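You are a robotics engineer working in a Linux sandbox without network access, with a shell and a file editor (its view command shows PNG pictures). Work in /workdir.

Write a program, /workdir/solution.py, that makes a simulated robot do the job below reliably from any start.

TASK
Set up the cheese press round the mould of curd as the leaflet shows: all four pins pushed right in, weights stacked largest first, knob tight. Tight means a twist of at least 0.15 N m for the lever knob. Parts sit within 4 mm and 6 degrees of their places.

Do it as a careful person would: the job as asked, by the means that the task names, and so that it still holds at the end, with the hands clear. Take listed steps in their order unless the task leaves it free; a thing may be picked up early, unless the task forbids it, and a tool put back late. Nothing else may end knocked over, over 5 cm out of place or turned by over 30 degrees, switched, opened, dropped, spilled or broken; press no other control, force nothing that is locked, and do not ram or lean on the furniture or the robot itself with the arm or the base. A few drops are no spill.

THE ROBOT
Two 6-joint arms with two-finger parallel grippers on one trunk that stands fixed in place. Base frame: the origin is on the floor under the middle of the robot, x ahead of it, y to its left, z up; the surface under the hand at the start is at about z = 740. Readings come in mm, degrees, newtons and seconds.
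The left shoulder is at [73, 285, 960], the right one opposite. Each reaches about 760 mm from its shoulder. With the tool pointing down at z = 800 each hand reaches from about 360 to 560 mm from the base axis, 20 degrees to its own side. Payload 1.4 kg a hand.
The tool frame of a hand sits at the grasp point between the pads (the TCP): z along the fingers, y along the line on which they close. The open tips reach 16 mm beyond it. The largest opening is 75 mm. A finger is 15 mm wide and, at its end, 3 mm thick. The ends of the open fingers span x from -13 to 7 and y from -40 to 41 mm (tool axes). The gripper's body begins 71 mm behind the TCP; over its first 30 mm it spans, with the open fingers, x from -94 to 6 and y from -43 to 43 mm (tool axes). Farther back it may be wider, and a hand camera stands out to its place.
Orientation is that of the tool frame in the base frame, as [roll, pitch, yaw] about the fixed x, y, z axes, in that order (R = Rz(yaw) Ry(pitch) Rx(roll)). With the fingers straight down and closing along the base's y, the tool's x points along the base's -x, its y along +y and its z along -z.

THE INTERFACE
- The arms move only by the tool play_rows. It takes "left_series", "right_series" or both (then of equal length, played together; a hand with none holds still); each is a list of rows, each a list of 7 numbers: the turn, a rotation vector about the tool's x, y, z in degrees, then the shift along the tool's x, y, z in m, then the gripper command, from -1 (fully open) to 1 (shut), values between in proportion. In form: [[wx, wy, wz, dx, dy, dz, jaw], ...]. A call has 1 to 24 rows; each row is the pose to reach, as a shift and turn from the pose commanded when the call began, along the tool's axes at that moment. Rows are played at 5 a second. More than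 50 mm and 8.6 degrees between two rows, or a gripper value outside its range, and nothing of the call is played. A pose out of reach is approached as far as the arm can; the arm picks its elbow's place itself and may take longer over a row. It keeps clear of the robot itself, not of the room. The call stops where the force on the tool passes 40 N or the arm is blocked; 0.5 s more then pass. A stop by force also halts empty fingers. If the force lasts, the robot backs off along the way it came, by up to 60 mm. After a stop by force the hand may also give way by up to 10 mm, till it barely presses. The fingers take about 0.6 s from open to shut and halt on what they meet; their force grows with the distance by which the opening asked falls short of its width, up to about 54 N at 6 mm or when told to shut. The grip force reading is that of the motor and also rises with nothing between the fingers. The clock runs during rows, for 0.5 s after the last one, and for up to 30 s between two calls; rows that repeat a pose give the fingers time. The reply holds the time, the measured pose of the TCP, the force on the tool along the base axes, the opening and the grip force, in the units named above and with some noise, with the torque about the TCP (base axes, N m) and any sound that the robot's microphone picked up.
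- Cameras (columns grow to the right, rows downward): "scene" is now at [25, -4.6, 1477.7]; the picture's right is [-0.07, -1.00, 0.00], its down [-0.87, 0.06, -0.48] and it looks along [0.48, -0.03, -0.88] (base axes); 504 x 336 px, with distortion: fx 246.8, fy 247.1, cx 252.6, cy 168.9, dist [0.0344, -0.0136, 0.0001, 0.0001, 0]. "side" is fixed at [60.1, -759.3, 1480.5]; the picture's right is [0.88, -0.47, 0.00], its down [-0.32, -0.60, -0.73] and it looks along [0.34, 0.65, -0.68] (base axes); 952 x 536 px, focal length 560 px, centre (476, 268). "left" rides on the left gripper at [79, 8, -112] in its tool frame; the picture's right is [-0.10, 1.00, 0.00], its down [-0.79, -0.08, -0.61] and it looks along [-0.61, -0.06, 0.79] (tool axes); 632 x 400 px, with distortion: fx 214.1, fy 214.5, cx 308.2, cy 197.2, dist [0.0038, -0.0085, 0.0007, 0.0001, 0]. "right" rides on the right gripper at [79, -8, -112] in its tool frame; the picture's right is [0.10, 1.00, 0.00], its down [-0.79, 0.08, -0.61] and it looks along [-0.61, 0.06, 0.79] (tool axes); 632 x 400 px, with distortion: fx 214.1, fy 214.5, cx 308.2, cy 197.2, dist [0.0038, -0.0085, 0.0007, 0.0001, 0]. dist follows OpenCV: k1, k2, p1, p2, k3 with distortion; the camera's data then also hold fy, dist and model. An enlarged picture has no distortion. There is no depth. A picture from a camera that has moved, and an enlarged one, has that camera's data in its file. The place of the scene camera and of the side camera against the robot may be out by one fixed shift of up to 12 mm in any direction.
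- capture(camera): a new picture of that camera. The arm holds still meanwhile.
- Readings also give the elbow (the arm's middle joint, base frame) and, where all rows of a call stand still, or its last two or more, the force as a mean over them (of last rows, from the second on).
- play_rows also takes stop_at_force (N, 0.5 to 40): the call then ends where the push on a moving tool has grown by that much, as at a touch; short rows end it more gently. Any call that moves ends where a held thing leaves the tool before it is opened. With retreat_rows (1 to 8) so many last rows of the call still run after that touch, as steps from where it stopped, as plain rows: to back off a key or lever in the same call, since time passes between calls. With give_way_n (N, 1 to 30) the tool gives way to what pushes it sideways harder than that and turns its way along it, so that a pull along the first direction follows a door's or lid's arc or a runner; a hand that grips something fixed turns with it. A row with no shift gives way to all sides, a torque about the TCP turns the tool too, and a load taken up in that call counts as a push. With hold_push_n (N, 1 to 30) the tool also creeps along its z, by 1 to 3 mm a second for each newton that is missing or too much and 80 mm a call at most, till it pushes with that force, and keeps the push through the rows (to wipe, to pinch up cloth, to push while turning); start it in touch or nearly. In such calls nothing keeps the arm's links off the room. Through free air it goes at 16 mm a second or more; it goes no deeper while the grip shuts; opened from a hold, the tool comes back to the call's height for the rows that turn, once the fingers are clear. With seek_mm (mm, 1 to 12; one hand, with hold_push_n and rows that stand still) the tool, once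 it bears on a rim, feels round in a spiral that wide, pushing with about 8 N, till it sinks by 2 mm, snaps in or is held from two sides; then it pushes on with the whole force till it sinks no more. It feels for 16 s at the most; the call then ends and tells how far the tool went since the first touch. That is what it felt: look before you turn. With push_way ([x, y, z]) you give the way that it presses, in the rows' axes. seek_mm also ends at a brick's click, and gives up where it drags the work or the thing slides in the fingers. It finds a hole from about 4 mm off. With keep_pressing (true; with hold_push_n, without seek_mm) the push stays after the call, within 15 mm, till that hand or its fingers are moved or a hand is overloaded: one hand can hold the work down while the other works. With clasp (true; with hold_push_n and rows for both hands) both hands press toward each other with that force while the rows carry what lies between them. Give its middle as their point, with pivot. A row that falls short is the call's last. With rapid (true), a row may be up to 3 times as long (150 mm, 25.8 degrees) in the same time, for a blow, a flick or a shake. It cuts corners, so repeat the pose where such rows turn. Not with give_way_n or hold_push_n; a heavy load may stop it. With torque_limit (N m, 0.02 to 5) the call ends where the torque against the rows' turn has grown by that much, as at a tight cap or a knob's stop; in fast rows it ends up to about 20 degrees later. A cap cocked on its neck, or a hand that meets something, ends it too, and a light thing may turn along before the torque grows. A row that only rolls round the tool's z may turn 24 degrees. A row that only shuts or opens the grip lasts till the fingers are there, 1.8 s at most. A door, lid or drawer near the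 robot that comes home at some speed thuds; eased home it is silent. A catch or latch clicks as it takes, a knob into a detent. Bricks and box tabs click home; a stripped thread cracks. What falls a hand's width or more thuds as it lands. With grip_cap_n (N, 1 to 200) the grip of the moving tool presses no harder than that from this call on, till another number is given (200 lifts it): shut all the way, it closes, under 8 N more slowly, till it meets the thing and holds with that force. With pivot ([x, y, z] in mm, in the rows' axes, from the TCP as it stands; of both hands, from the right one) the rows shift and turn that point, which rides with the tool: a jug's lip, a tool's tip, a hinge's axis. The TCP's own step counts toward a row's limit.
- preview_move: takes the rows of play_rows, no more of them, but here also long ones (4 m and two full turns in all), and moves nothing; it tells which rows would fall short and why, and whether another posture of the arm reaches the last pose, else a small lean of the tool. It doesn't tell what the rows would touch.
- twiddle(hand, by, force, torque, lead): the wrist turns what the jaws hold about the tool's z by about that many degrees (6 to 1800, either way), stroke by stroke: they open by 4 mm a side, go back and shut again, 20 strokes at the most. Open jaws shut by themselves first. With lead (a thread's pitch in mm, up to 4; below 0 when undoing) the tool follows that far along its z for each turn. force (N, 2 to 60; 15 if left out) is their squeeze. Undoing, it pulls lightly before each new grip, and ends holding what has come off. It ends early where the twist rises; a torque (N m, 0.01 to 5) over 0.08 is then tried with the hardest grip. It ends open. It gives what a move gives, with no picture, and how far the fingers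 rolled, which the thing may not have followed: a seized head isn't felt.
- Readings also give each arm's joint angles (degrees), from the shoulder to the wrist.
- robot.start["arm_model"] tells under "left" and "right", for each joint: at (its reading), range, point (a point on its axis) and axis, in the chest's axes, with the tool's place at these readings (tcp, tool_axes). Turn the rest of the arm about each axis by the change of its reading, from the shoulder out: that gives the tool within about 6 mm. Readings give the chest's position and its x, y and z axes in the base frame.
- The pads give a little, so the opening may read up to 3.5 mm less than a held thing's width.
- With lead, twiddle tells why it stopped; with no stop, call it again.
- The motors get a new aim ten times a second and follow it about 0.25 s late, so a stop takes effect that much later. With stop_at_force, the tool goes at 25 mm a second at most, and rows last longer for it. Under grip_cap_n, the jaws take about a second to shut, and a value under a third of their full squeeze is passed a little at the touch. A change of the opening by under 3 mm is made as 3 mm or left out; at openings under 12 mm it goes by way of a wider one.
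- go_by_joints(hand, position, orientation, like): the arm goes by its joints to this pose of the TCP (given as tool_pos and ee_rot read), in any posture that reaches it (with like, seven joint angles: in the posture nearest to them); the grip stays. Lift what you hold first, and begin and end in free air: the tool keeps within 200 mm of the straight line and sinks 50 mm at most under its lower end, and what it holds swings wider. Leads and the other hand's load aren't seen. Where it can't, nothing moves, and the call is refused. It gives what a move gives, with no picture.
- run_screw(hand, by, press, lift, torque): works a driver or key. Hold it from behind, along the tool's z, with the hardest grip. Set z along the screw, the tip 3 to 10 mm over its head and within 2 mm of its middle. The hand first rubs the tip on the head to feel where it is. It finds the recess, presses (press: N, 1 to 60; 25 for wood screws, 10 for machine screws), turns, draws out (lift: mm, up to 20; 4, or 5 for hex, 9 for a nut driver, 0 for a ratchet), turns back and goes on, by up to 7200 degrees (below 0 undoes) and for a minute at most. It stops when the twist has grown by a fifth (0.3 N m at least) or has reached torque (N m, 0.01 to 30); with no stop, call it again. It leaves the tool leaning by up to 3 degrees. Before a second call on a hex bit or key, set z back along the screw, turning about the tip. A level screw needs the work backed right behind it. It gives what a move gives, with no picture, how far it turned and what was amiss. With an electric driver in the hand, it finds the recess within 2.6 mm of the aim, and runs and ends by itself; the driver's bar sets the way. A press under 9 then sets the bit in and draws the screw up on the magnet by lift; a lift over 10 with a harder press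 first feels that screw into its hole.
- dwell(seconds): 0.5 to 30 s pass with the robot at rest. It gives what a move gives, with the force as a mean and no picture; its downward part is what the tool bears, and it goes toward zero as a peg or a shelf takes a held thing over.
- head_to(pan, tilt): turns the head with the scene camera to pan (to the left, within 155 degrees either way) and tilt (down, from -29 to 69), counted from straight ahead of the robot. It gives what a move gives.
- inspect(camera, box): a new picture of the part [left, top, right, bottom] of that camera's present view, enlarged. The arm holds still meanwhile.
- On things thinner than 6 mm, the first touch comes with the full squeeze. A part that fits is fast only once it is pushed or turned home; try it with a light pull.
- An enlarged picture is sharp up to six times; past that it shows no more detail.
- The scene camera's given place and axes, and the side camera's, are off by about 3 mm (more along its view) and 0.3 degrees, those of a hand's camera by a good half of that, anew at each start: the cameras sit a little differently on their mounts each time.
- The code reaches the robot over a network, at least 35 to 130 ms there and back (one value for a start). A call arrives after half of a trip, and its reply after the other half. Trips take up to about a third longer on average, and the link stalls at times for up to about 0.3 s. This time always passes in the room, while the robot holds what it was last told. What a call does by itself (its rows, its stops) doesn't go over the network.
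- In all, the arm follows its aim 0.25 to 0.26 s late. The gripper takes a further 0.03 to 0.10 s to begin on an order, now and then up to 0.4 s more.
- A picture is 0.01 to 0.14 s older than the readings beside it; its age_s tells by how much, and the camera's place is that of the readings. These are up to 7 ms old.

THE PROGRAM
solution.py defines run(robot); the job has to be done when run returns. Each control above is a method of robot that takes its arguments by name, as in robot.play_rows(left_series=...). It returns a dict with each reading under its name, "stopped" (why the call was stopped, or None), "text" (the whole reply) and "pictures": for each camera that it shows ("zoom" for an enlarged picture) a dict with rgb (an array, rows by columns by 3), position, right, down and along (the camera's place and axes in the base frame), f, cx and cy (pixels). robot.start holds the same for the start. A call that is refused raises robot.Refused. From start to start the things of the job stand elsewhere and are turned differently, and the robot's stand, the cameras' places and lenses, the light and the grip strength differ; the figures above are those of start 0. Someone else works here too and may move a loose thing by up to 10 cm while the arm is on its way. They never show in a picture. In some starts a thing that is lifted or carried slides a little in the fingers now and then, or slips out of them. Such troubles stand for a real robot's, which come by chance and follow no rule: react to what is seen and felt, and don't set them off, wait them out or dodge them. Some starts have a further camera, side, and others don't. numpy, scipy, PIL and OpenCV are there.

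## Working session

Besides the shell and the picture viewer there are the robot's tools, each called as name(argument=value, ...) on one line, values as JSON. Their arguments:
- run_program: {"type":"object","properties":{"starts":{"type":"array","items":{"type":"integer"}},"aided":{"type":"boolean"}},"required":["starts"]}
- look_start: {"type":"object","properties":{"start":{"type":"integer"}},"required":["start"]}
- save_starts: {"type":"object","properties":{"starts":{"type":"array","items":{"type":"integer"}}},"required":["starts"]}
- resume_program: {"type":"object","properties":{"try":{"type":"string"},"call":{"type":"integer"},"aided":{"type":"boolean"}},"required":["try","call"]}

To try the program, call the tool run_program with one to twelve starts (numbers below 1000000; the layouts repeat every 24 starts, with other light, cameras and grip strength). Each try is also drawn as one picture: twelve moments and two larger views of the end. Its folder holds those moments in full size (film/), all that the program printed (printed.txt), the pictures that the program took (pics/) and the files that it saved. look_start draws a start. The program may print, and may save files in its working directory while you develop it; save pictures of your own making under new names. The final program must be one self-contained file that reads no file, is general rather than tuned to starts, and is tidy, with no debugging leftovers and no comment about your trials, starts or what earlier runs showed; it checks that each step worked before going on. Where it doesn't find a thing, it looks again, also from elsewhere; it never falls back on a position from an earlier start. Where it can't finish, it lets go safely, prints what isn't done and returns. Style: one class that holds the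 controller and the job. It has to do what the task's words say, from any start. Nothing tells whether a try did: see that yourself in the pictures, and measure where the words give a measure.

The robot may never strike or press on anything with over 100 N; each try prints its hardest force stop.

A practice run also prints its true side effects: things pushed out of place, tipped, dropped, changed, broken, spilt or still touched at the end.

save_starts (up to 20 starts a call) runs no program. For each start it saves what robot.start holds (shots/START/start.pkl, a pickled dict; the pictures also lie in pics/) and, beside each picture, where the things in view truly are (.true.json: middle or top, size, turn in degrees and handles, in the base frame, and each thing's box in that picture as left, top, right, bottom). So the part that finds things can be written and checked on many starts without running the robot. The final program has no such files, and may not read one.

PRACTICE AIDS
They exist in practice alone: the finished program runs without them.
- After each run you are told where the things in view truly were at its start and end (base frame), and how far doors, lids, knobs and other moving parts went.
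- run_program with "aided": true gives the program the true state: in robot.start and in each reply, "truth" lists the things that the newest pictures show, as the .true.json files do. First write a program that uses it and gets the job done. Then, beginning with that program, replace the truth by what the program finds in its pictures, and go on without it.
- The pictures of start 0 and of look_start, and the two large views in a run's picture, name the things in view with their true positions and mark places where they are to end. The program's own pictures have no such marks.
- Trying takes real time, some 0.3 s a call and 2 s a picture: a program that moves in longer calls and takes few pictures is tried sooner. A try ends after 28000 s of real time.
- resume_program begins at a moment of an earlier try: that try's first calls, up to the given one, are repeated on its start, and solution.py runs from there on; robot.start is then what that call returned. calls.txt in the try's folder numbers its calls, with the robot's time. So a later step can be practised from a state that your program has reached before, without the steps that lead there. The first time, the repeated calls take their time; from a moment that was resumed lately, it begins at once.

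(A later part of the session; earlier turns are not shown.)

```bash
cd /workdir && cat src/c_vision.py src/d_arm.py
```

```text
# --------------------------------------------------------------------------------------------- vision

FEATURES = np.array([[0.25, 0.25, 0.25], [0.7, 0.0, -0.7], [-0.5, 1.0, -0.5]])


def contrast_table():
    """For each pair of colours, the way in which the features must change from one to the other, if known."""
    values = np.array(list(COLOURS.values()), float)
    change = values[None] - values[:, None]
    dark = np.arange(len(values)) == COLOUR["black"]
    change[..., 0] *= np.where(dark[None] | dark[:, None], 1.0, 0.15)
    return np.where(np.linalg.norm(change, axis=-1, keepdims=True) > 0.3, unit(change), 0.0)


CONTRAST = contrast_table()


def make_view(picture):
    rgb = picture["rgb"].astype(np.float32)
    axes = Rotation.from_matrix(np.c_[picture["right"], picture["down"], picture["along"]]).as_matrix()
    return Record(pose=pose(picture["position"], axes), rgb=rgb, size=np.array(rgb.shape[1::-1]), slopes={},
                  focal=np.array([picture["f"], picture.get("fy", picture["f"])]),
                  middle=np.array([picture["cx"], picture["cy"]]) - 0.5, bend=picture.get("dist", np.zeros(5)))


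def project(view, points):
    """Pixels and depths of points."""
    local = carry(inverse(view.pose), points)
    flat = np.clip(local[..., :2] / np.maximum(local[..., 2:], 1.0), -2, 2)
    square = np.minimum((flat ** 2).sum(-1, keepdims=True), 3.4)
    flat = flat * (1 + view.bend[0] * square + view.bend[1] * square ** 2) \
        + 2 * flat * (flat @ view.bend[[3, 2]])[..., None] + square * view.bend[[3, 2]]
    return flat * view.focal + view.middle, local[..., 2]


def zoom_box(view, points, least):
    """The part of a view that shows the points, no smaller than a share of it."""
    pixels = project(view, points)[0]
    low, high = pixels.min(0), pixels.max(0)
    half = view.size / 2 * np.clip(((high - low + 16) / view.size).max(), least, 1)
    middle = np.clip((low + high) / 2, half, view.size - half)
    return [int(value) for value in np.r_[middle - half, middle + half]]


def slopes(view, blur):
    """The picture's slopes along its columns and rows, in features and relative to its brightness."""
    if blur not in view.slopes:
        smooth = cv2.GaussianBlur(view.rgb, (0, 0), blur)
        level = cv2.GaussianBlur(view.rgb.mean(2), (0, 0), 2.5 * blur)[..., None] + 25
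        features = smooth @ FEATURES.T.astype(np.float32)
        view.slopes[blur] = [cv2.Sobel(features, cv2.CV_32F, *way) * (blur + 0.5) * 0.3 / level
                             for way in ((1, 0), (0, 1))]
    return view.slopes[blur]


def response(view, edges, pixels, blur):
    """How strongly the picture shows each edge at each of its pixels (edges by trials by 2)."""
    grid = pixels.astype(np.float32)
    across, down = [cv2.remap(image, grid, None, cv2.INTER_LINEAR) for image in slopes(view, blur)]
    change = across * edges.normal[:, None, :1] + down * edges.normal[:, None, 1:]
    along = down * edges.normal[:, None, :1] - across * edges.normal[:, None, 1:]
    known = edges.contrast.any(1)[:, None]
    strength = np.where(known, (change * edges.contrast[:, None]).sum(2), 0.7 * np.linalg.norm(change, axis=2))
    return np.maximum(strength - 0.5 * np.linalg.norm(along, axis=2), 0)


def visible_edges(view, things, screens, gap=3.0):
    """Points on the things' edges that the view should show, about gap pixels apart."""
    eye, rows = view.pose[:3, 3], []
    for index, thing in enumerate(things):
        sharp, own, tangents = outline(thing.form, carry(inverse(thing.pose), eye))
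        points, ways = carry(thing.pose, sharp), tangents @ thing.pose[:3, :3].T
        pixels, depth = project(view, points)
        length = np.linalg.norm(project(view, points + ways * thing.form.spacing)[0] - pixels, axis=1)
        keep = (depth > 20) & (pixels > 3).all(1) & (pixels < view.size - 4).all(1)
        keep &= (np.arange(len(own)) * 0.618 % 1 < length / gap) & (length * depth > 0.2 * view.focal[0])
        rows.append(np.c_[own, tangents, points, ways, depth, np.full(len(own), index)][keep])
    rows = np.vstack(rows)
    sight = rows[:, 6:9] - eye
    span = np.linalg.norm(sight, axis=1)
    aside = unit(np.cross(sight, rows[:, 9:12])) * (1.2 * rows[:, 12:13] / view.focal[0])
    reach, colour = cast([*things, *screens], eye, unit(np.vstack([sight, sight - aside, sight + aside])))
    reach, colour = reach.reshape(3, -1), colour.reshape(3, -1)
    keep = (reach[0] > span - 1.5 - 2.5 * np.sqrt(np.linalg.norm(aside, axis=1))) & (reach.min(0) > span - 15)
    edges = Record(own=rows[keep, :3], tangent=rows[keep, 3:6], owner=rows[keep, 13].astype(int),
                   contrast=CONTRAST[colour[1, keep], colour[2, keep]])
    place_edges(view, things, edges)
    return edges


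def place_edges(view, things, edges):
    poses = np.array([thing.pose for thing in things])[edges.owner]
    edges.point = np.einsum("nij,nj->ni", poses[:, :3, :3], edges.own) + poses[:, :3, 3]
    ways = np.einsum("nij,nj->ni", poses[:, :3, :3], edges.tangent)
    edges.pixel, edges.depth = project(view, edges.point)
    along = unit(project(view, edges.point + 0.3 * ways)[0] - edges.pixel)
    edges.normal = np.c_[-along[:, 1], along[:, 0]]


def freedom(members, centre, turns, shifts, axes=np.eye(3)):
    """Lets things or views move together; turns and shifts say how far that is likely, about or along each axis."""
    spread = np.diag(np.r_[np.broadcast_to(turns, 3), np.broadcast_to(shifts, 3)].astype(float))
    return Record(members=members, centre=np.array(centre, float),
                  modes=np.kron(np.eye(2), axes) @ spread[:, spread.any(0)])


def pixel_rates(view, things, edges, freedoms):
    """How the edges' pixels move with each mode of each freedom (edges by 2 by modes)."""
    local = carry(inverse(view.pose), edges.point)
    lens = np.zeros((len(local), 2, 3))
    lens[:, 0, 0], lens[:, 1, 1], lens[:, :, 2] = 1, 1, -local[:, :2] / local[:, 2:]
    lens = lens * (view.focal / local[:, 2:])[..., None] @ view.pose[:3, :3].T
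    blocks = []
    for free in freedoms:
        moves = np.array([any(item is member for member in free.members) for item in [*things, view]], float)
        arm = (edges.point - free.centre)[:, None]
        motion = np.cross(np.radians(free.modes[:3].T)[None], arm) + free.modes[3:].T
        blocks.append(lens @ motion.transpose(0, 2, 1) * (moves[edges.owner] - moves[-1])[:, None, None])
    return np.concatenate(blocks, axis=2)


def apply_step(freedoms, step):
    for free in freedoms:
        twist, step = free.modes @ step[:free.modes.shape[1]], step[free.modes.shape[1]:]
        motion = shifted(about(free.centre, twist[:3]), twist[3:])
        for member in free.members:
            member.pose = motion @ member.pose


def rough_step(view, things, screens, freedoms):
    """The move within the freedoms that lays the edges best on the picture, by ever narrower random trials."""
    edges = visible_edges(view, things, screens, gap=6.0)
    size = sum(free.modes.shape[1] for free in freedoms)
    keep = pixel_rates(view, things, edges, freedoms).any((1, 2))
    if keep.sum() < 8:
        return np.zeros(size)
    keep &= np.arange(len(keep)) * 0.382 % 1 < 260 / keep.sum()
    edges = Record(**{name: values[keep] for name, values in vars(edges).items()})
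    rates = pixel_rates(view, things, edges, freedoms).astype(np.float32)
    power, ways = np.linalg.eigh(np.einsum("nai,naj->ij", rates, rates) / len(rates))
    rng, trials = np.random.default_rng(0), np.zeros((1, size))
    for blur, count, reach in ((3.0, 1500, np.inf), (3.0, 500, 4.0), (1.5, 500, 2.5), (1.5, 400, 1.2)):
        spread = ways * np.minimum(reach / np.sqrt(np.maximum(power, 1e-9)), 1.2 if reach == np.inf else 0.5)
        fresh = trials[rng.integers(len(trials), size=count)] + rng.normal(size=(count, size)) @ spread.T
        trials = np.vstack([trials, fresh])
        strength = response(view, edges, edges.pixel[:, None] + (rates @ trials.T).transpose(0, 2, 1), blur)
        score = (strength / (strength + 0.1)).mean(0) - 0.002 * (trials ** 2).sum(1)
        trials = trials[np.argsort(-score)[:12]]
    return trials[0]


def edge_peaks(view, edges, width):
    """The four likeliest places of each edge along its normal, with their weights."""
    offsets = np.arange(-width, width + 0.1, 0.5)
    strength = response(view, edges, edges.pixel[:, None] + offsets[:, None] * edges.normal[:, None], 0.7)
    before, here, after = strength[:, :-2], strength[:, 1:-1], strength[:, 2:]
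    weight = np.where((here > before) & (here >= after) & (here > 0.02), here ** 2 / (here ** 2 + 0.005), 0)
    place = offsets[1:-1] + 0.25 * (after - before) / np.maximum(2 * here - before - after, 1e-6)
    best = np.argsort(-weight, axis=1)[:, :4]
    return np.take_along_axis(place, best, 1), np.take_along_axis(weight, best, 1)


def fit(views, things, freedoms, screens=(), rough=0, widths=(8, 4, 2.5)):
    """Moves things and views within their freedoms till the edges lie on the pictures.

    The first few freedoms, as many as rough says, are searched widely one by one before all are refined together.
    Gives each thing the number of its edge points in view and the share of them that the pictures bear out,
    and returns the covariance of the modes.
    """
    size = sum(free.modes.shape[1] for free in freedoms)
    total, firmness = np.zeros(size), np.eye(size)
    for free, first in zip(freedoms[:rough], np.cumsum([0] + [free.modes.shape[1] for free in freedoms])):
        step = rough_step(views[0], things, screens, [free])
        apply_step([free], step)
        total[first:first + len(step)] = step
    for width in widths:
        seen = [(view, visible_edges(view, things, screens)) for view in views]
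        seen = [(view, edges) for view, edges in seen if len(edges.owner)]
        if not seen:
            for thing in things:
                thing.seen, thing.support = 0, 0.0
            return firmness
        rates = np.vstack([np.einsum("na,nai->ni", edges.normal, pixel_rates(view, things, edges, freedoms))
                           for view, edges in seen])
        place, weight = map(np.vstack, zip(*[edge_peaks(view, edges, width) for view, edges in seen]))
        step = np.zeros(size)
        for spread in np.geomspace(width / 2, max(width / 6, 0.6), 10):
            miss = place - (rates @ step)[:, None]
            share = weight * np.exp(-0.5 * (miss / spread) ** 2)
            share /= (share.sum(1, keepdims=True) + 0.15) * 4 * spread ** 2
            firmness = rates.T @ (rates * share.sum(1, keepdims=True)) + np.eye(size)
            step += np.linalg.solve(firmness, rates.T @ (share * miss).sum(1) - total - step)
        apply_step(freedoms, step)
        total += step
    owner = np.concatenate([edges.owner for _, edges in seen])
    borne = (weight * (np.abs(place - (rates @ step)[:, None]) < 1.0)).max(1)
    for index, thing in enumerate(things):
        thing.seen = int((owner == index).sum())
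        thing.support = borne[owner == index].sum() / max(thing.seen, 1)
    return np.linalg.inv(firmness)


# ----------------------------------------------------------------------------------------------- arms
# An arm's angles here: bearing, upper arm from upright, elbow, wrist pitch, wrist yaw, and roll.

STIFFNESS = np.radians([80, 80, 80, 10, 10, 10])  # N m for each degree that a joint is off its command
FRICTION = np.array([0.35, 1.3, 1.1, 1.05, 0.72, 0.6])  # how far a command must lead for the joint to move
PLAY = np.array([0.2, 0.17, 0.08, 0.08, 0.09, 0.07])  # how far a link trails its motor


def make_arm(name, model, chest):
    """An arm's dimensions and joint limits, from the robot's own model of it."""
    point, axis = np.array(model["point"]) + chest, np.array(model["axis"])
    tool = pose(np.array(model["tcp"]) + chest, Rotation.from_matrix(np.transpose(model["tool_axes"])).as_matrix())
    wrist = point[6] + axis[6] * ((point[5] - point[6]) @ axis[6])
    arm = Record(name=name, side=1 if name == "left" else -1, base=np.r_[point[0, :2], point[1, 2]],
                 links=np.r_[np.hypot(*(point[1] - point[0])[:2]),
                             np.linalg.norm(np.diff([point[1], point[3], point[4], wrist], axis=0), axis=1)],
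                 tip=-carry(inverse(tool), wrist) * [1, 0, 1])
    ranges = np.array(model["range"])
    pitches = ranges[[1, 3, 4]] + (angles_for(arm, tool)[1:4] - np.array(model["at"])[[1, 3, 4]])[:, None]
    arm.limits = np.vstack([[-120, 120], pitches, ranges[5:] - ranges[5:].mean(1, keepdims=True)])
    arm.limits[2, 0] = 12.0
    arm.faults = belief(np.r_[np.zeros(12), 0.07, 0.3, 0.3, np.zeros(6)],
                        np.r_[np.full(6, 0.2), 0.6, 1.0, 1.5, 1.3, 1.5, 1.2, 0.07, 0.35, 0.5, 5, 5, 2, 2, 2, 2])
    arm.drag = belief(np.r_[np.zeros(6), FRICTION, 0], np.r_[np.full(6, 0.4), 0.25 * FRICTION, 0])  # sag, friction, kg
    return arm


def angles_for(arm, tools):
    """The joint angles that give tool poses; not numbers where a pose is too far off."""
    tools = np.asarray(tools)
    wrist = tools[..., :3, 3] - tools[..., :3, :3] @ arm.tip - arm.base
    swing = np.arctan2(wrist[..., 1], wrist[..., 0])
    out = np.stack([np.cos(swing), np.sin(swing), 0 * swing], -1)
    across, ahead = np.cross(Z, out), tools[..., :3, 2]
    pitch = np.arctan2((ahead * out).sum(-1), ahead[..., 2]) % (2 * np.pi)
    yaw = np.arcsin(np.clip((ahead * across).sum(-1), -1, 1))
    under = out * np.cos(pitch)[..., None] - Z * np.sin(pitch)[..., None]
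    roll = np.arctan2(-(under * tools[..., :3, 1]).sum(-1), (under * tools[..., :3, 0]).sum(-1))
    offset, upper, fore, link = arm.links
    far = np.hypot(wrist[..., 0], wrist[..., 1]) - offset - link * np.sin(pitch)
    high = wrist[..., 2] - link * np.cos(pitch)
    cosine = (far ** 2 + high ** 2 - upper ** 2 - fore ** 2) / (2 * upper * fore)
    elbow = np.arccos(np.where(np.abs(cosine) <= 1, cosine, np.nan))
    lean = np.arctan2(far, high) - np.arctan2(fore * np.sin(elbow), upper + fore * np.cos(elbow))
    return np.degrees(np.stack([swing, lean, elbow, pitch - lean - elbow, yaw, roll], -1))


def chain(arm, angles):
    """The tool poses at joint angles, with a point on each joint's axis and that axis."""
    q = np.radians(angles)[..., None]
    out = np.cos(q[..., 0, :]) * X + np.sin(q[..., 0, :]) * Y
    across, points = np.cross(Z, out), [arm.base + 0 * out, arm.base + arm.links[0] * out]
    for k in (1, 2, 3):
        pitch = q[..., 1:k + 1, :].sum(-2)
        link = np.sin(pitch) * out + np.cos(pitch) * Z
        points.append(points[-1] + arm.links[k] * link)
    under = np.cross(across, link)
    ahead = np.cos(q[..., 4, :]) * link + np.sin(q[..., 4, :]) * across
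    x_axis = np.cos(q[..., 5, :]) * under + np.sin(q[..., 5, :]) * np.cross(ahead, under)
    tools = np.zeros(out.shape[:-1] + (4, 4))
    tools[..., :3, :3] = np.stack([x_axis, np.cross(ahead, x_axis), ahead], -1)
    tools[..., :3, 3], tools[..., 3, 3] = points[-1] + tools[..., :3, :3] @ arm.tip, 1
    return tools, np.stack([*points, points[-1]], -2), np.stack([Z + 0 * out, across, across, across, -under, ahead], -2)


def tool_at(arm, angles):
    return chain(arm, angles)[0]


def joint_rates(arm, angles):
    """The tool's turn and shift for a degree of each joint (6 by 6)."""
    tools, points, axes = chain(arm, angles)
    return np.concatenate([axes, np.radians(np.cross(axes, tools[..., None, :3, 3] - points))], -1).swapaxes(-1, -2)


def torques(arm, angles, force, point):
    """The joint torques (N m) that balance a force at a point of the tool."""
    tools, points, axes = chain(arm, angles)
    levers = np.cross(axes, (tools[..., :3, :] @ np.r_[point, 1])[..., None, :] - points)
    return (levers * np.asarray(force)[..., None, :]).sum(-1) / 1000


def fault_rates(arm, angles, mass, centre):
    """How far the joints truly stand from their readings for a unit of each fault (6 by 21).

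    The faults: offsets that hold near the present posture, lasting offsets, the give of three joints under
    load, and shifts of the base and of the tool.
    """
    tools, points, axes = chain(arm, angles)
    load = torques(arm, angles, -9.81 * Z * mass, centre) - [0, 6.5, 4.5, 0.5, 0, 0]
    for joint, weight in ((2, 12.0), (3, 5.0), (4, 14.0)):
        lever = np.cross(axes[..., :joint, :], points[..., joint:joint + 1, :] - points[..., :joint, :])
        load[..., :joint] -= lever[..., 2] * weight / 1000
    shifts = np.linalg.inv(joint_rates(arm, angles))[..., 3:]
    same = np.broadcast_to(np.eye(6), shifts.shape[:-1] + (6,))
    return np.concatenate([same, same, (same * load[..., None])[..., 1:4], shifts, shifts @ tools[..., :3, :3]], -1)


def belief(mean, spread):
    return Record(mean=np.array(mean, float), cov=np.diag(np.square(spread, dtype=float)))


def loosen(state, spread, first=0):
    span = np.arange(first, first + len(spread))
    state.cov[span, span] += np.square(spread)


def leeway(arm, angles):
    """How far the joint that is nearest to a limit is from it."""
    return np.nan_to_num(np.minimum(angles - arm.limits[:, 0], arm.limits[:, 1] - angles), nan=-99).min(-1)


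def aim(position, heading, tilt):
    """A tool pose with its jaws level, its fingers tilted from straight down toward the heading."""
    return pose(position, turn(Z * heading) @ turn(-Y * tilt) @ np.diag([-1.0, 1.0, -1.0]))
```

```bash
cd /workdir && cat src/e_plan.py
```

```text
# ------------------------------------------------------------------------------------------- planning

PAD = np.array([1.0, 0.0, 12.0])  # the point of the tool that is put on the line where the pads meet a part
HOVER = 55.0
ROUND = ("pan", "mould", "follower", "plunger", "knob", *WEIGHTS)
PIN_ALONG_Y = turn(Z * 90)


def hand_spheres(arm, opening):
    """Spheres (centre and radius) that cover a hand, its wrist and its camera, with more room the farther back."""
    rows = [(x, y, -86, 18) for x in (-77, -55, -33, -11) for y in (-26, 0, 26)]
    rows += [(-44, 0, -125, 33), (-44, 0, -166, 38), (87, 8 * arm.side, -122, 20)]
    rows += [(x, x * arm.side / 11, -120, 8) for x in (0, 20, 40, 60)]
    for z in (14.7, 11.5, 8, 4, 0, -5, -11, -18, -27, -38, -50, -62):
        low, radius = np.interp(z, FINGER[:, 0], FINGER[:, 1]), np.interp(z, FINGER[:, 0], FINGER[:, 2]) / 2
        rows += [(x, side * (opening / 2 + radius), z, radius)
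                 for x in np.linspace(low + radius, 6 - radius, 4) for side in (-1, 1)]
    rows = np.array(rows, float)
    rows[:, 3] += 0.04 * (16 - rows[:, 2])
    return rows


def part_spheres(form, place):
    """Points that outline a part at a pose, as spheres without size."""
    points = np.vstack(form.edges[:, :3])
    _, first = np.unique(np.round(points / max(form.radius / 8, 6)), axis=0, return_index=True)
    return np.c_[carry(place, points[first]), np.zeros(len(first))]


def gaps_between(things, centres, radii, reach=30.0):
    """The least gap between each set of spheres and the things, up to reach."""
    points, radii = centres.reshape(-1, 3).T.copy(), np.broadcast_to(radii, centres.shape[:-1]).ravel()
    gaps, low, high = np.full(len(radii), reach), points.min(1), points.max(1)
    for thing in things:
        form, middle, back = thing.form, carry(thing.pose, thing.form.centre), inverse(thing.pose)
        if np.linalg.norm(middle - np.clip(middle, low, high)) < form.radius + radii.max() + reach:
            local = back[:3, :3] @ points + back[:3, 3:]
            outside = np.maximum(form.low[:, None] - local, local - form.high[:, None]).max(0)
            near = np.flatnonzero(outside - radii < gaps)
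            if len(near):
                gaps[near] = np.minimum(gaps[near], distance(form, local[:, near].T) - radii[near])
    return gaps.reshape(centres.shape[:-1]).min(-1)


def room_for(arm, angles, spheres, things):
    """The least gap that an arm keeps from the things, the table and its own upper arm, at each set of angles."""
    tools, joints, axes = chain(arm, angles)
    centres = tools[:, :3, :3] @ spheres[:, :3].T + tools[:, :3, 3:]
    upper, offsets = joints[:, 2] - joints[:, 1], centres - joints[:, 1, :, None]
    along = np.clip(upper[:, None] @ offsets / arm.links[1] ** 2, 0, 1)
    own = (np.linalg.norm(offsets - along * upper[..., None], axis=1) - spheres[:, 3] - 50).min(1)
    forearm = [joints[:, 2] + share * (joints[:, 3] - joints[:, 2]) for share in (0.4, 0.7, 1.0)]
    centres = np.concatenate([centres, np.stack([*forearm, joints[:, 4] + 55 * axes[:, 4]], 2)], 2).swapaxes(1, 2)
    radii = np.r_[spheres[:, 3], 50, 50, 50, 46]
    return np.min([own, (centres[..., 2] - TABLE - radii).min(1), gaps_between(things, centres, radii)], 0)


def strain(arm, angles):
    """A cost for postures near joint limits, a straight elbow or a folded wrist; endless beyond them."""
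    spare, angles = leeway(arm, angles), np.nan_to_num(angles)
    return np.where(spare < 5, np.inf, 8 / np.maximum(spare - 3, 1) + (np.maximum(55 - angles[..., 2], 0) / 22) ** 2
                    + (angles[..., 4] / 55) ** 4)


def rate(arm, tools, ways, lengths, openings, things):
    """The cost of each tool pose for a hand that backs straight away from it, against its way, by the lengths."""
    spheres = np.unique(np.vstack([hand_spheres(arm, opening) for opening in np.atleast_1d(openings)]), axis=0)
    tools = np.repeat(tools[:, None], len(lengths), 1)
    tools[..., :3, 3] -= np.reshape(ways, (-1, 1, 3)) * np.array(lengths, float)[:, None]
    angles = angles_for(arm, tools)
    cost = strain(arm, angles).max(1)
    for k in range(len(lengths)):
        fine = np.flatnonzero(cost < np.inf)
        if len(fine):
            _, first, same = np.unique(angles[fine, k].round(1), axis=0, return_index=True, return_inverse=True)
            room = room_for(arm, angles[fine[first], k], spheres, things)[same.ravel()]
            cost[fine] += np.where(room < 1, np.inf, (2.0 if k else 1.0) / np.maximum(room, 1))
    return cost


def hold_at(low, heading, tilt):
    """The tool pose that puts the pads over a point, with the fingertips just down to its height."""
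    lift = 4 * np.cos(np.radians(tilt)) + 5 * abs(np.sin(np.radians(tilt)))
    return aim(np.add(low, lift * Z), heading, tilt) @ pose(-PAD)


def grasps_of(part):
    """The ways to take a part as it lies: tool poses in its axes, with the widths, the opening and their costs."""
    kind, around, tilts = part.kind, range(0, 360, 15), range(-20, 51, 5)
    if kind in ("pan", "mould"):
        radius, heights = (56.5, (8, 11)) if kind == "pan" else (40.5, (50,))
        spots = [(turn(Z * heading) @ Y * radius * side + Z * height, heading, 3, (height - heights[0]) / 4)
                 for heading in around for side in (-1, 1) for height in heights]
        opening = 30
    elif kind in ("bar", "lever"):
        width, tilts = 50 if kind == "bar" else 16, range(-45, 51, 5)
        spots = [((x, 0, height), heading, width, abs(x) / 25 + height / 8)
                 for x in (-30, -15, 0, 15, 30) for heading in (0, 180) for height in (4, 8)]
        opening = width + 22
    elif kind == "frame":
        spots = [((x, 0, height), heading, 42 if heading % 180 == 0 else 24, (x < 0) * 3 + (heading % 180 == 0))
                 for x in POSTS for height in (85, 115) for heading in (90, 270, 0, 180)]
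        spots += [((x, 0, 190), heading, 30, (x < 0) * 3 + 1.5) for x in POSTS for heading in (0, 180)]
        opening, tilts = 70, range(0, 81, 10)
    elif kind == "pin":
        head = carry(part.pose, (-31.5, 0, 0))
        spots, opening = [(np.r_[head[:2], TABLE + 2.5], bearing(part.pose[:, 0]) + k, 16, 0) for k in (0, 180)], 32
    else:
        width, height = dict(follower=(34, 24), plunger=(20, 55), knob=(30.5, 15)).get(kind) or (2 * WEIGHTS[kind], 2.5)
        around = range(0, 360, 60) if kind == "knob" else around
        spots, opening = [((0, 0, height), heading, width, 0) for heading in around], min(width + 22, 75)
    rows = [(hold_at(low, heading, tilt), width, cost + (0 if kind == "frame" else ((tilt - 20) / 35) ** 2))
            for low, heading, width, cost in spots for tilt in tilts]
    tools, widths, costs = map(np.array, zip(*rows))
    return Record(tools=inverse(part.pose) @ tools if kind == "pin" else tools, widths=widths, costs=costs,
                  opening=opening)


def seat(goals, way=-Z, depth=0.0):
    """A place for a part: the poses that will do, the way in, and how far before its end the part meets a rim."""
    return Record(goals=np.array(goals), way=np.array(way, float), depth=depth)


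def alike(kind, place):
    """The poses of a part that look the same as this one."""
    period = 15 if kind in ROUND else 180 if kind == "bar" else 360
    return [place @ upright((0, 0, 0), yaw) for yaw in range(0, 360, period)]


def leg_costs(arm, grasps, target, things, openings, wanted=True):
    """For each grasp, the least cost of coming to a seat with it and leaving, and the goal that gives it."""
    costs = np.full((len(target.goals), len(grasps.tools)), np.inf)
    wanted = np.broadcast_to(wanted, costs.shape)
    if wanted.any():
        lengths = (0, target.depth / 2 + 10, target.depth + 25)
        costs[wanted] = rate(arm, (target.goals[:, None] @ grasps.tools)[wanted], target.way, lengths, openings, things)
    return costs.min(0), costs.argmin(0)


def pick_costs(arm, part, grasps, things):
    return grasps.costs + leg_costs(arm, grasps, seat([part.pose], depth=HOVER - 25), [*things, part], grasps.opening)[0]


def best_carry(arms, part, target, things):
    """The cheapest arm and grasp that take a part from where it lies to a seat, or None."""
    grasps, best = grasps_of(part), None
    for arm in arms:
        picks = pick_costs(arm, part, grasps, things)
        places, goals = leg_costs(arm, grasps, target, things, grasps.widths[0] + np.array([0, 12]), picks < np.inf)
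        k = (picks + places).argmin()
        if picks[k] + places[k] < (best.cost if best else np.inf):
            best = Record(arm=arm, cost=picks[k] + places[k], grasp=grasps.tools[k], way=-Z, width=grasps.widths[k],
                          opening=grasps.opening, goal=target.goals[goals[k]])
    return best


def copy_at(thing, place):
    return Record(**{**vars(thing), "pose": place})


def surroundings(part, point):
    """Points that span what a close look at a point of a part should show."""
    return carry(part.pose, point) + 0.75 * min(part.form.radius, 40) * np.vstack([np.eye(3), -np.eye(3)])


def free_spots(part, things, on_table):
    """Poses in which a part can lie on the table with room about it."""
    yaws = [0] if part.kind in ROUND else range(-90, 90 if part.kind == "bar" else 270, 30)
    spots = np.array([resting(part.kind, (x, y), yaw)
                      for x in range(240, 620, 30) for y in range(-690, 700, 30) for yaw in yaws])
    points = np.einsum("nij,mj->nmi", spots[:, :3, :3], part_spheres(part.form, pose())[:, :3]) + spots[:, None, :3, 3]
    fine = on_table(points).all(1)
    return spots[fine][gaps_between(things, points[fine], 0.0, 40.0) > 32]


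def best_relay(arms, part, target, things, spots, later=None):
    """The cheapest carry to a spot from which the part can go on to its seat, among the things as they are later."""
    laid, later = copy_at(part, resting(part.kind, (0, 0), 0)), later or things
    first, second = grasps_of(part), grasps_of(laid)
    there, onward = np.full((2, len(spots)), np.inf)
    for arm in arms:
        seats = leg_costs(arm, second, target, later, second.widths[0] + np.array([0, 12]))[0] if target else 0
        for total, grasps, costs in ((there, first, pick_costs(arm, part, first, things)),
                                     (onward, second, second.costs + seats)):
            for k in np.flatnonzero(costs < costs.min() + 2.5):
                np.minimum(total, costs[k] + strain(arm, angles_for(arm, spots @ grasps.tools[k])), out=total)
    guess = there + onward + np.linalg.norm(spots[:, :3, 3] - part.pose[:3, 3], axis=1) / 500
    best = None
    for _ in range(25):
        k = guess.argmin()
        if guess[k] >= (best.cost - 1.0 if best else np.inf):
            break
        plan = best_carry(arms, part, seat(alike(part.kind, spots[k])), things)
        rest = plan and best_carry(arms, copy_at(part, spots[k]), target or seat([spots[k]]), later)
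        if rest and plan.cost + rest.cost < (best.cost if best else np.inf):
            best, plan.cost = plan, plan.cost + rest.cost
        guess += 0.6 * (np.linalg.norm(spots[:, :3, 3] - spots[k, :3, 3], axis=1) < 50)
        guess[k] = np.inf
    return best


def frame_ways(start, stand):
    """Lists of poses that take the frame to its stand: it is shifted first if it has to be turned round."""
    yaw = bearing(start[:, 0])
    change, shift = wrap(bearing(stand[:, 0]) - yaw), stand[:3, 3] - start[:3, 3]
    shares = np.linspace(0, 1, int(np.linalg.norm(shift) / 20) + 2)
    if abs(change) < 45:
        return [np.array([upright(start[:3, 3] + share * shift, yaw + share * change) for share in shares])]
    return [np.array([upright(start[:3, 3] + share * shift, yaw) for share in shares]
                     + [upright(stand[:3, 3], yaw + angle) for angle in np.linspace(0, total, int(abs(total) / 8) + 2)[1:]])
            for total in (change, change - 360 * np.sign(change)) if abs(total) < 215]


def frame_gaps(places, thing):
    """How near the frame's base comes to a thing at each of its places."""
    base = np.array([(x, y, 8) for x in np.linspace(-160, 160, 17) for y in np.linspace(-75, 75, 9)])
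    return gaps_between([thing], np.einsum("nij,mj->nmi", places[:, :3, :3], base) + places[:, None, :3, 3], 0.0, 40.0)


def best_stand(arms, frame, things):
    """Where the frame should stand for the hands to reach all of it, at little cost in clearing the way."""
    stands = np.array([frame.pose] + [upright((x, y, TABLE), yaw) for x in range(385, 480, 15)
                                      for y in range(-120, 280, 15) for yaw in range(-120, -59, 10)])
    needs = [[aim((AXIS, 0, 255), heading, tilt) for heading in (0, 180) for tilt in (28, 35, 42)]] * 3
    needs += [[aim((x, -95, z + 5), 90, tilt) for tilt in (32, 42)] for x, z in HOLES]
    needs += [[aim((120, 0, 305), heading, tilt) for heading in range(0, 181, 30) for tilt in (25, 35)]] * 2
    cost = sum(np.min([strain(arm, angles_for(arm, stands[:, None] @ tools)).min(1) for arm in arms], 0) for tools in needs)
    cost += np.r_[0, 2 + np.linalg.norm(stands[1:, :3, 3] - frame.pose[:3, 3], axis=1) / 200]
    cost += np.abs(wrap(np.degrees(np.arctan2(stands[:, 1, 0], stands[:, 0, 0])) + 90)) / 40
    best = Record(cost=np.inf)
    for k in np.argsort(cost):
        if cost[k] >= best.cost:
            break
        way = np.vstack(frame_ways(frame.pose, stands[k]))
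        gaps = [(thing, frame_gaps(way, thing)) for thing in things]
        blocking = [thing for thing, gap in gaps if gap.min() < min(18, gap[0] - 1) or gap[-1] < min(28, gap[0] - 1)]
        total = cost[k] + sum(50 if thing.kind in ("rack", "pin", "leaflet", "robot") else 1.2 for thing in blocking)
        if total < best.cost:
            best = Record(cost=total, pose=stands[k], way=way, blocking=blocking)
    return best


def best_haul(arms, frame, stand, things):
    """The arm and grasp that take the frame farthest toward its stand, with the poses that it goes through."""
    grasps, best = grasps_of(frame), None
    picks = frame.pose @ grasps.tools
    for arm, way in itertools.product(arms, frame_ways(frame.pose, stand)):
        costs = grasps.costs + rate(arm, picks, picks[:, :3, 2], (0, 20, HOVER + 20), grasps.opening, [*things, frame])
        for k in np.flatnonzero(costs < np.inf):
            tools = way @ grasps.tools[k]
            along = rate(arm, tools, tools[:, :3, 2], (0, HOVER), grasps.opening, things)
            angles = angles_for(arm, tools)
            along[leeway(arm, angles - [0, 4, 3, 11, 0, 0]) < 2] = np.inf
            along = np.maximum.accumulate(along)
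            left = len(way) - 1 - np.arange(len(way))
            total = costs[k] + along + 4 * (left > 0) + 0.5 * left
            total[:min(3, len(way) - 1)] = np.inf
            if total.min() < (best.cost if best else np.inf):
                best = Record(arm=arm, cost=total.min(), grasp=grasps.tools[k], way=picks[k, :3, 2], width=grasps.widths[k],
                              opening=grasps.opening, places=way[:total.argmin() + 1])
    return best


def best_stroke(arms, knob, things):
    """The arm and the tool poses, in the knob's place, of the longest stroke that turns it clockwise."""
    best = Record(gain=0)
    for arm, tilt in itertools.product(arms, range(20, 51, 5)):
        tools = np.array([hold_at(Z * 15, heading, tilt) for heading in range(180, -180, -8)])
        costs = rate(arm, pose(knob.pose[:3, 3]) @ tools, -Z, (0, -7, 20), 54, things)
        for first, count in itertools.product(range(len(tools)), range(6, 20)):
            gain = count - 0.7 * costs[first:first + count].max() if first + count <= len(tools) else 0
            if gain > best.gain:
                best = Record(gain=gain, arm=arm, tools=tools[first:first + count])
    return best if best.gain else None


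def seat_of(name, parts):
    """Where the leaflet puts a part."""
    frame, lever = parts["frame"].pose, parts["lever"].pose
    if name.startswith("pin"):
        x, z = HOLES[int(name[3:])]
        face = -25 if z < 170 else -15
        return seat([frame @ pose((x, face + 21.5, z), PIN_ALONG_Y)], frame[:3, 1], 71.5 + face)
    if name in WEIGHTS or name == "knob":
        height = THREAD_START if name == "knob" else LEVER_HEIGHT + 12 * list(WEIGHTS).index(name)
        return seat(alike(name, lever @ pose((SPINDLE, 0, height))), -lever[:3, 2], 82 - height)
    parent, offset, depth = dict(
        pan=("frame", (AXIS, 0, BASE_TOP), 6.4), mould=("pan", (0, 0, 4), 5), follower=("mould", (0, 0, 40), 30),
        bar=("frame", (AXIS, 0, SHOULDER), POST_TOP - SHOULDER), plunger=("frame", (AXIS, 0, 106), 46),
        lever=("frame", (POSTS[0] - PIVOT, 0, 179.5), POST_TOP - 179.5))[name]
    return seat(alike(name, parts[parent].pose @ pose(offset)), -Z, depth)


def resting(kind, position, yaw):
    """The pose in which a part is laid on the table."""
    place = upright((*position[:2], TABLE), yaw)
    return place @ pose(Z * 6.4, turn(Y * 4.3)) if kind == "pin" else place


def line(arm, start, end, step=12.0):
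    """Joint angles that take the tool straight from one pose to another."""
    length, angle = apart(start, end)
    count = int(max(length / step, angle * 3 / step)) + 1
    return angles_for(arm, np.array([between(start, end, k / count) for k in range(1, count + 1)]))


def marks(arm, angles):
    """Three points that ride with the tool and tell how far it moves."""
    return tool_at(arm, angles)[..., :3, :] @ np.array([(0, 0, 0, 1), (0, 0, -250, 1), (200, 0, 0, 1)]).T


def spread_out(arm, corners, step):
    """Joint angles along straight lines through corners, with the tool moving by about step from one to the next."""
    dense = np.vstack([np.linspace(a, b, 30, endpoint=False) for a, b in zip(corners, corners[1:])] + [corners[-1]])
    gone = np.r_[0, np.cumsum(np.linalg.norm(np.diff(marks(arm, dense), axis=0), axis=1).max(1) + 1e-6)]
    stops = np.linspace(0, gone[-1], int(gone[-1] / step) + 2)
    return np.array([np.interp(stops, gone, column) for column in dense.T]).T


def route(arm, start, goal, spheres, things, level=None):
    """Corners of a free way between two postures, or None; level is a direction of the tool to keep upward."""
    ends = np.array([start, goal])
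    tight = room_for(arm, ends, spheres, things)

    def crowding(angles):
        away = np.linalg.norm(marks(arm, angles)[:, None] - marks(arm, ends), axis=2).max(2)
        room, wanted = room_for(arm, angles, spheres, things), (tight - 1.5 + 0.15 * away).min(1)
        tipped = level is not None and tool_at(arm, angles)[:, 2, :3] @ level < np.cos(np.radians(15))
        return np.where((room < np.minimum(wanted, 10)) | tipped, np.inf, np.maximum(np.minimum(wanted, 24) - room, 0))

    def crowding_along(a, b):
        return crowding(spread_out(arm, [a, b], 22)).max()

    if crowding_along(start, goal) < 2:
        return ends
    rng, count = np.random.default_rng(0), 400
    tools = tool_at(arm, start + np.clip(rng.uniform(-0.4, 1.4, (count, 1)), 0, 1) * (goal - start))
    rise = rng.uniform(0, 1, (count, 1)) ** 1.5 * np.maximum(1150 - tools[:, 2:3, 3], 80)
    inward = (arm.base - tools[:, :3, 3]) * (1, 1, 0) * rng.uniform(-0.1, 0.45, (count, 1)) * np.minimum(rise / 80, 1)
    back = tools[:, :3, 2] * np.maximum(rng.uniform(-200, 130, (count, 1)), 0)
    tools[:, :3, 3] += rise * (Z + rng.normal(size=(count, 3)) * (0.2, 0.2, 0)) + inward - back
    nodes = angles_for(arm, tools) + rng.normal(size=(count, 6)) * rise / 50 * (level is None)
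    above = [shifted(end, height * Z) for end in tool_at(arm, ends) for height in (50, 110, 180)]
    nodes = np.vstack([angles_for(arm, above), nodes])
    nodes = nodes[leeway(arm, nodes) > 3]
    nodes = np.vstack([ends, nodes[crowding(nodes) < 1][:90]]) if len(nodes) else ends
    lengths = np.linalg.norm((nodes[:, None] - nodes) * (2, 2, 2, 1, 1, 0.5), axis=2)
    costs, tried, best, least = 5 + lengths + lengths ** 2 / 30, set(), None, np.inf
    while len(tried) < 500:
        (_, bound, *_), before = dijkstra(costs, indices=0, return_predecessors=True)
        if bound * (1.1 + len(tried) / 100) >= least:
            break
        way = [1]
        while way[0] > 0:
            way.insert(0, before[way[0]])
        for i, j in {(min(pair), max(pair)) for pair in zip(way, way[1:])} - tried:
            costs[i, j] = costs[j, i] = costs[i, j] + 15 * crowding_along(nodes[i], nodes[j])
            tried.add((i, j))
        if costs[way[:-1], way[1:]].sum() < least:
            best, least = way, costs[way[:-1], way[1:]].sum()
    if best is None:
        return None
    for corner in best[1:-1]:
        k = best.index(corner)
        if crowding_along(nodes[best[k - 1]], nodes[best[k + 1]]) < 2:
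            best.remove(corner)
    return nodes[best]
```

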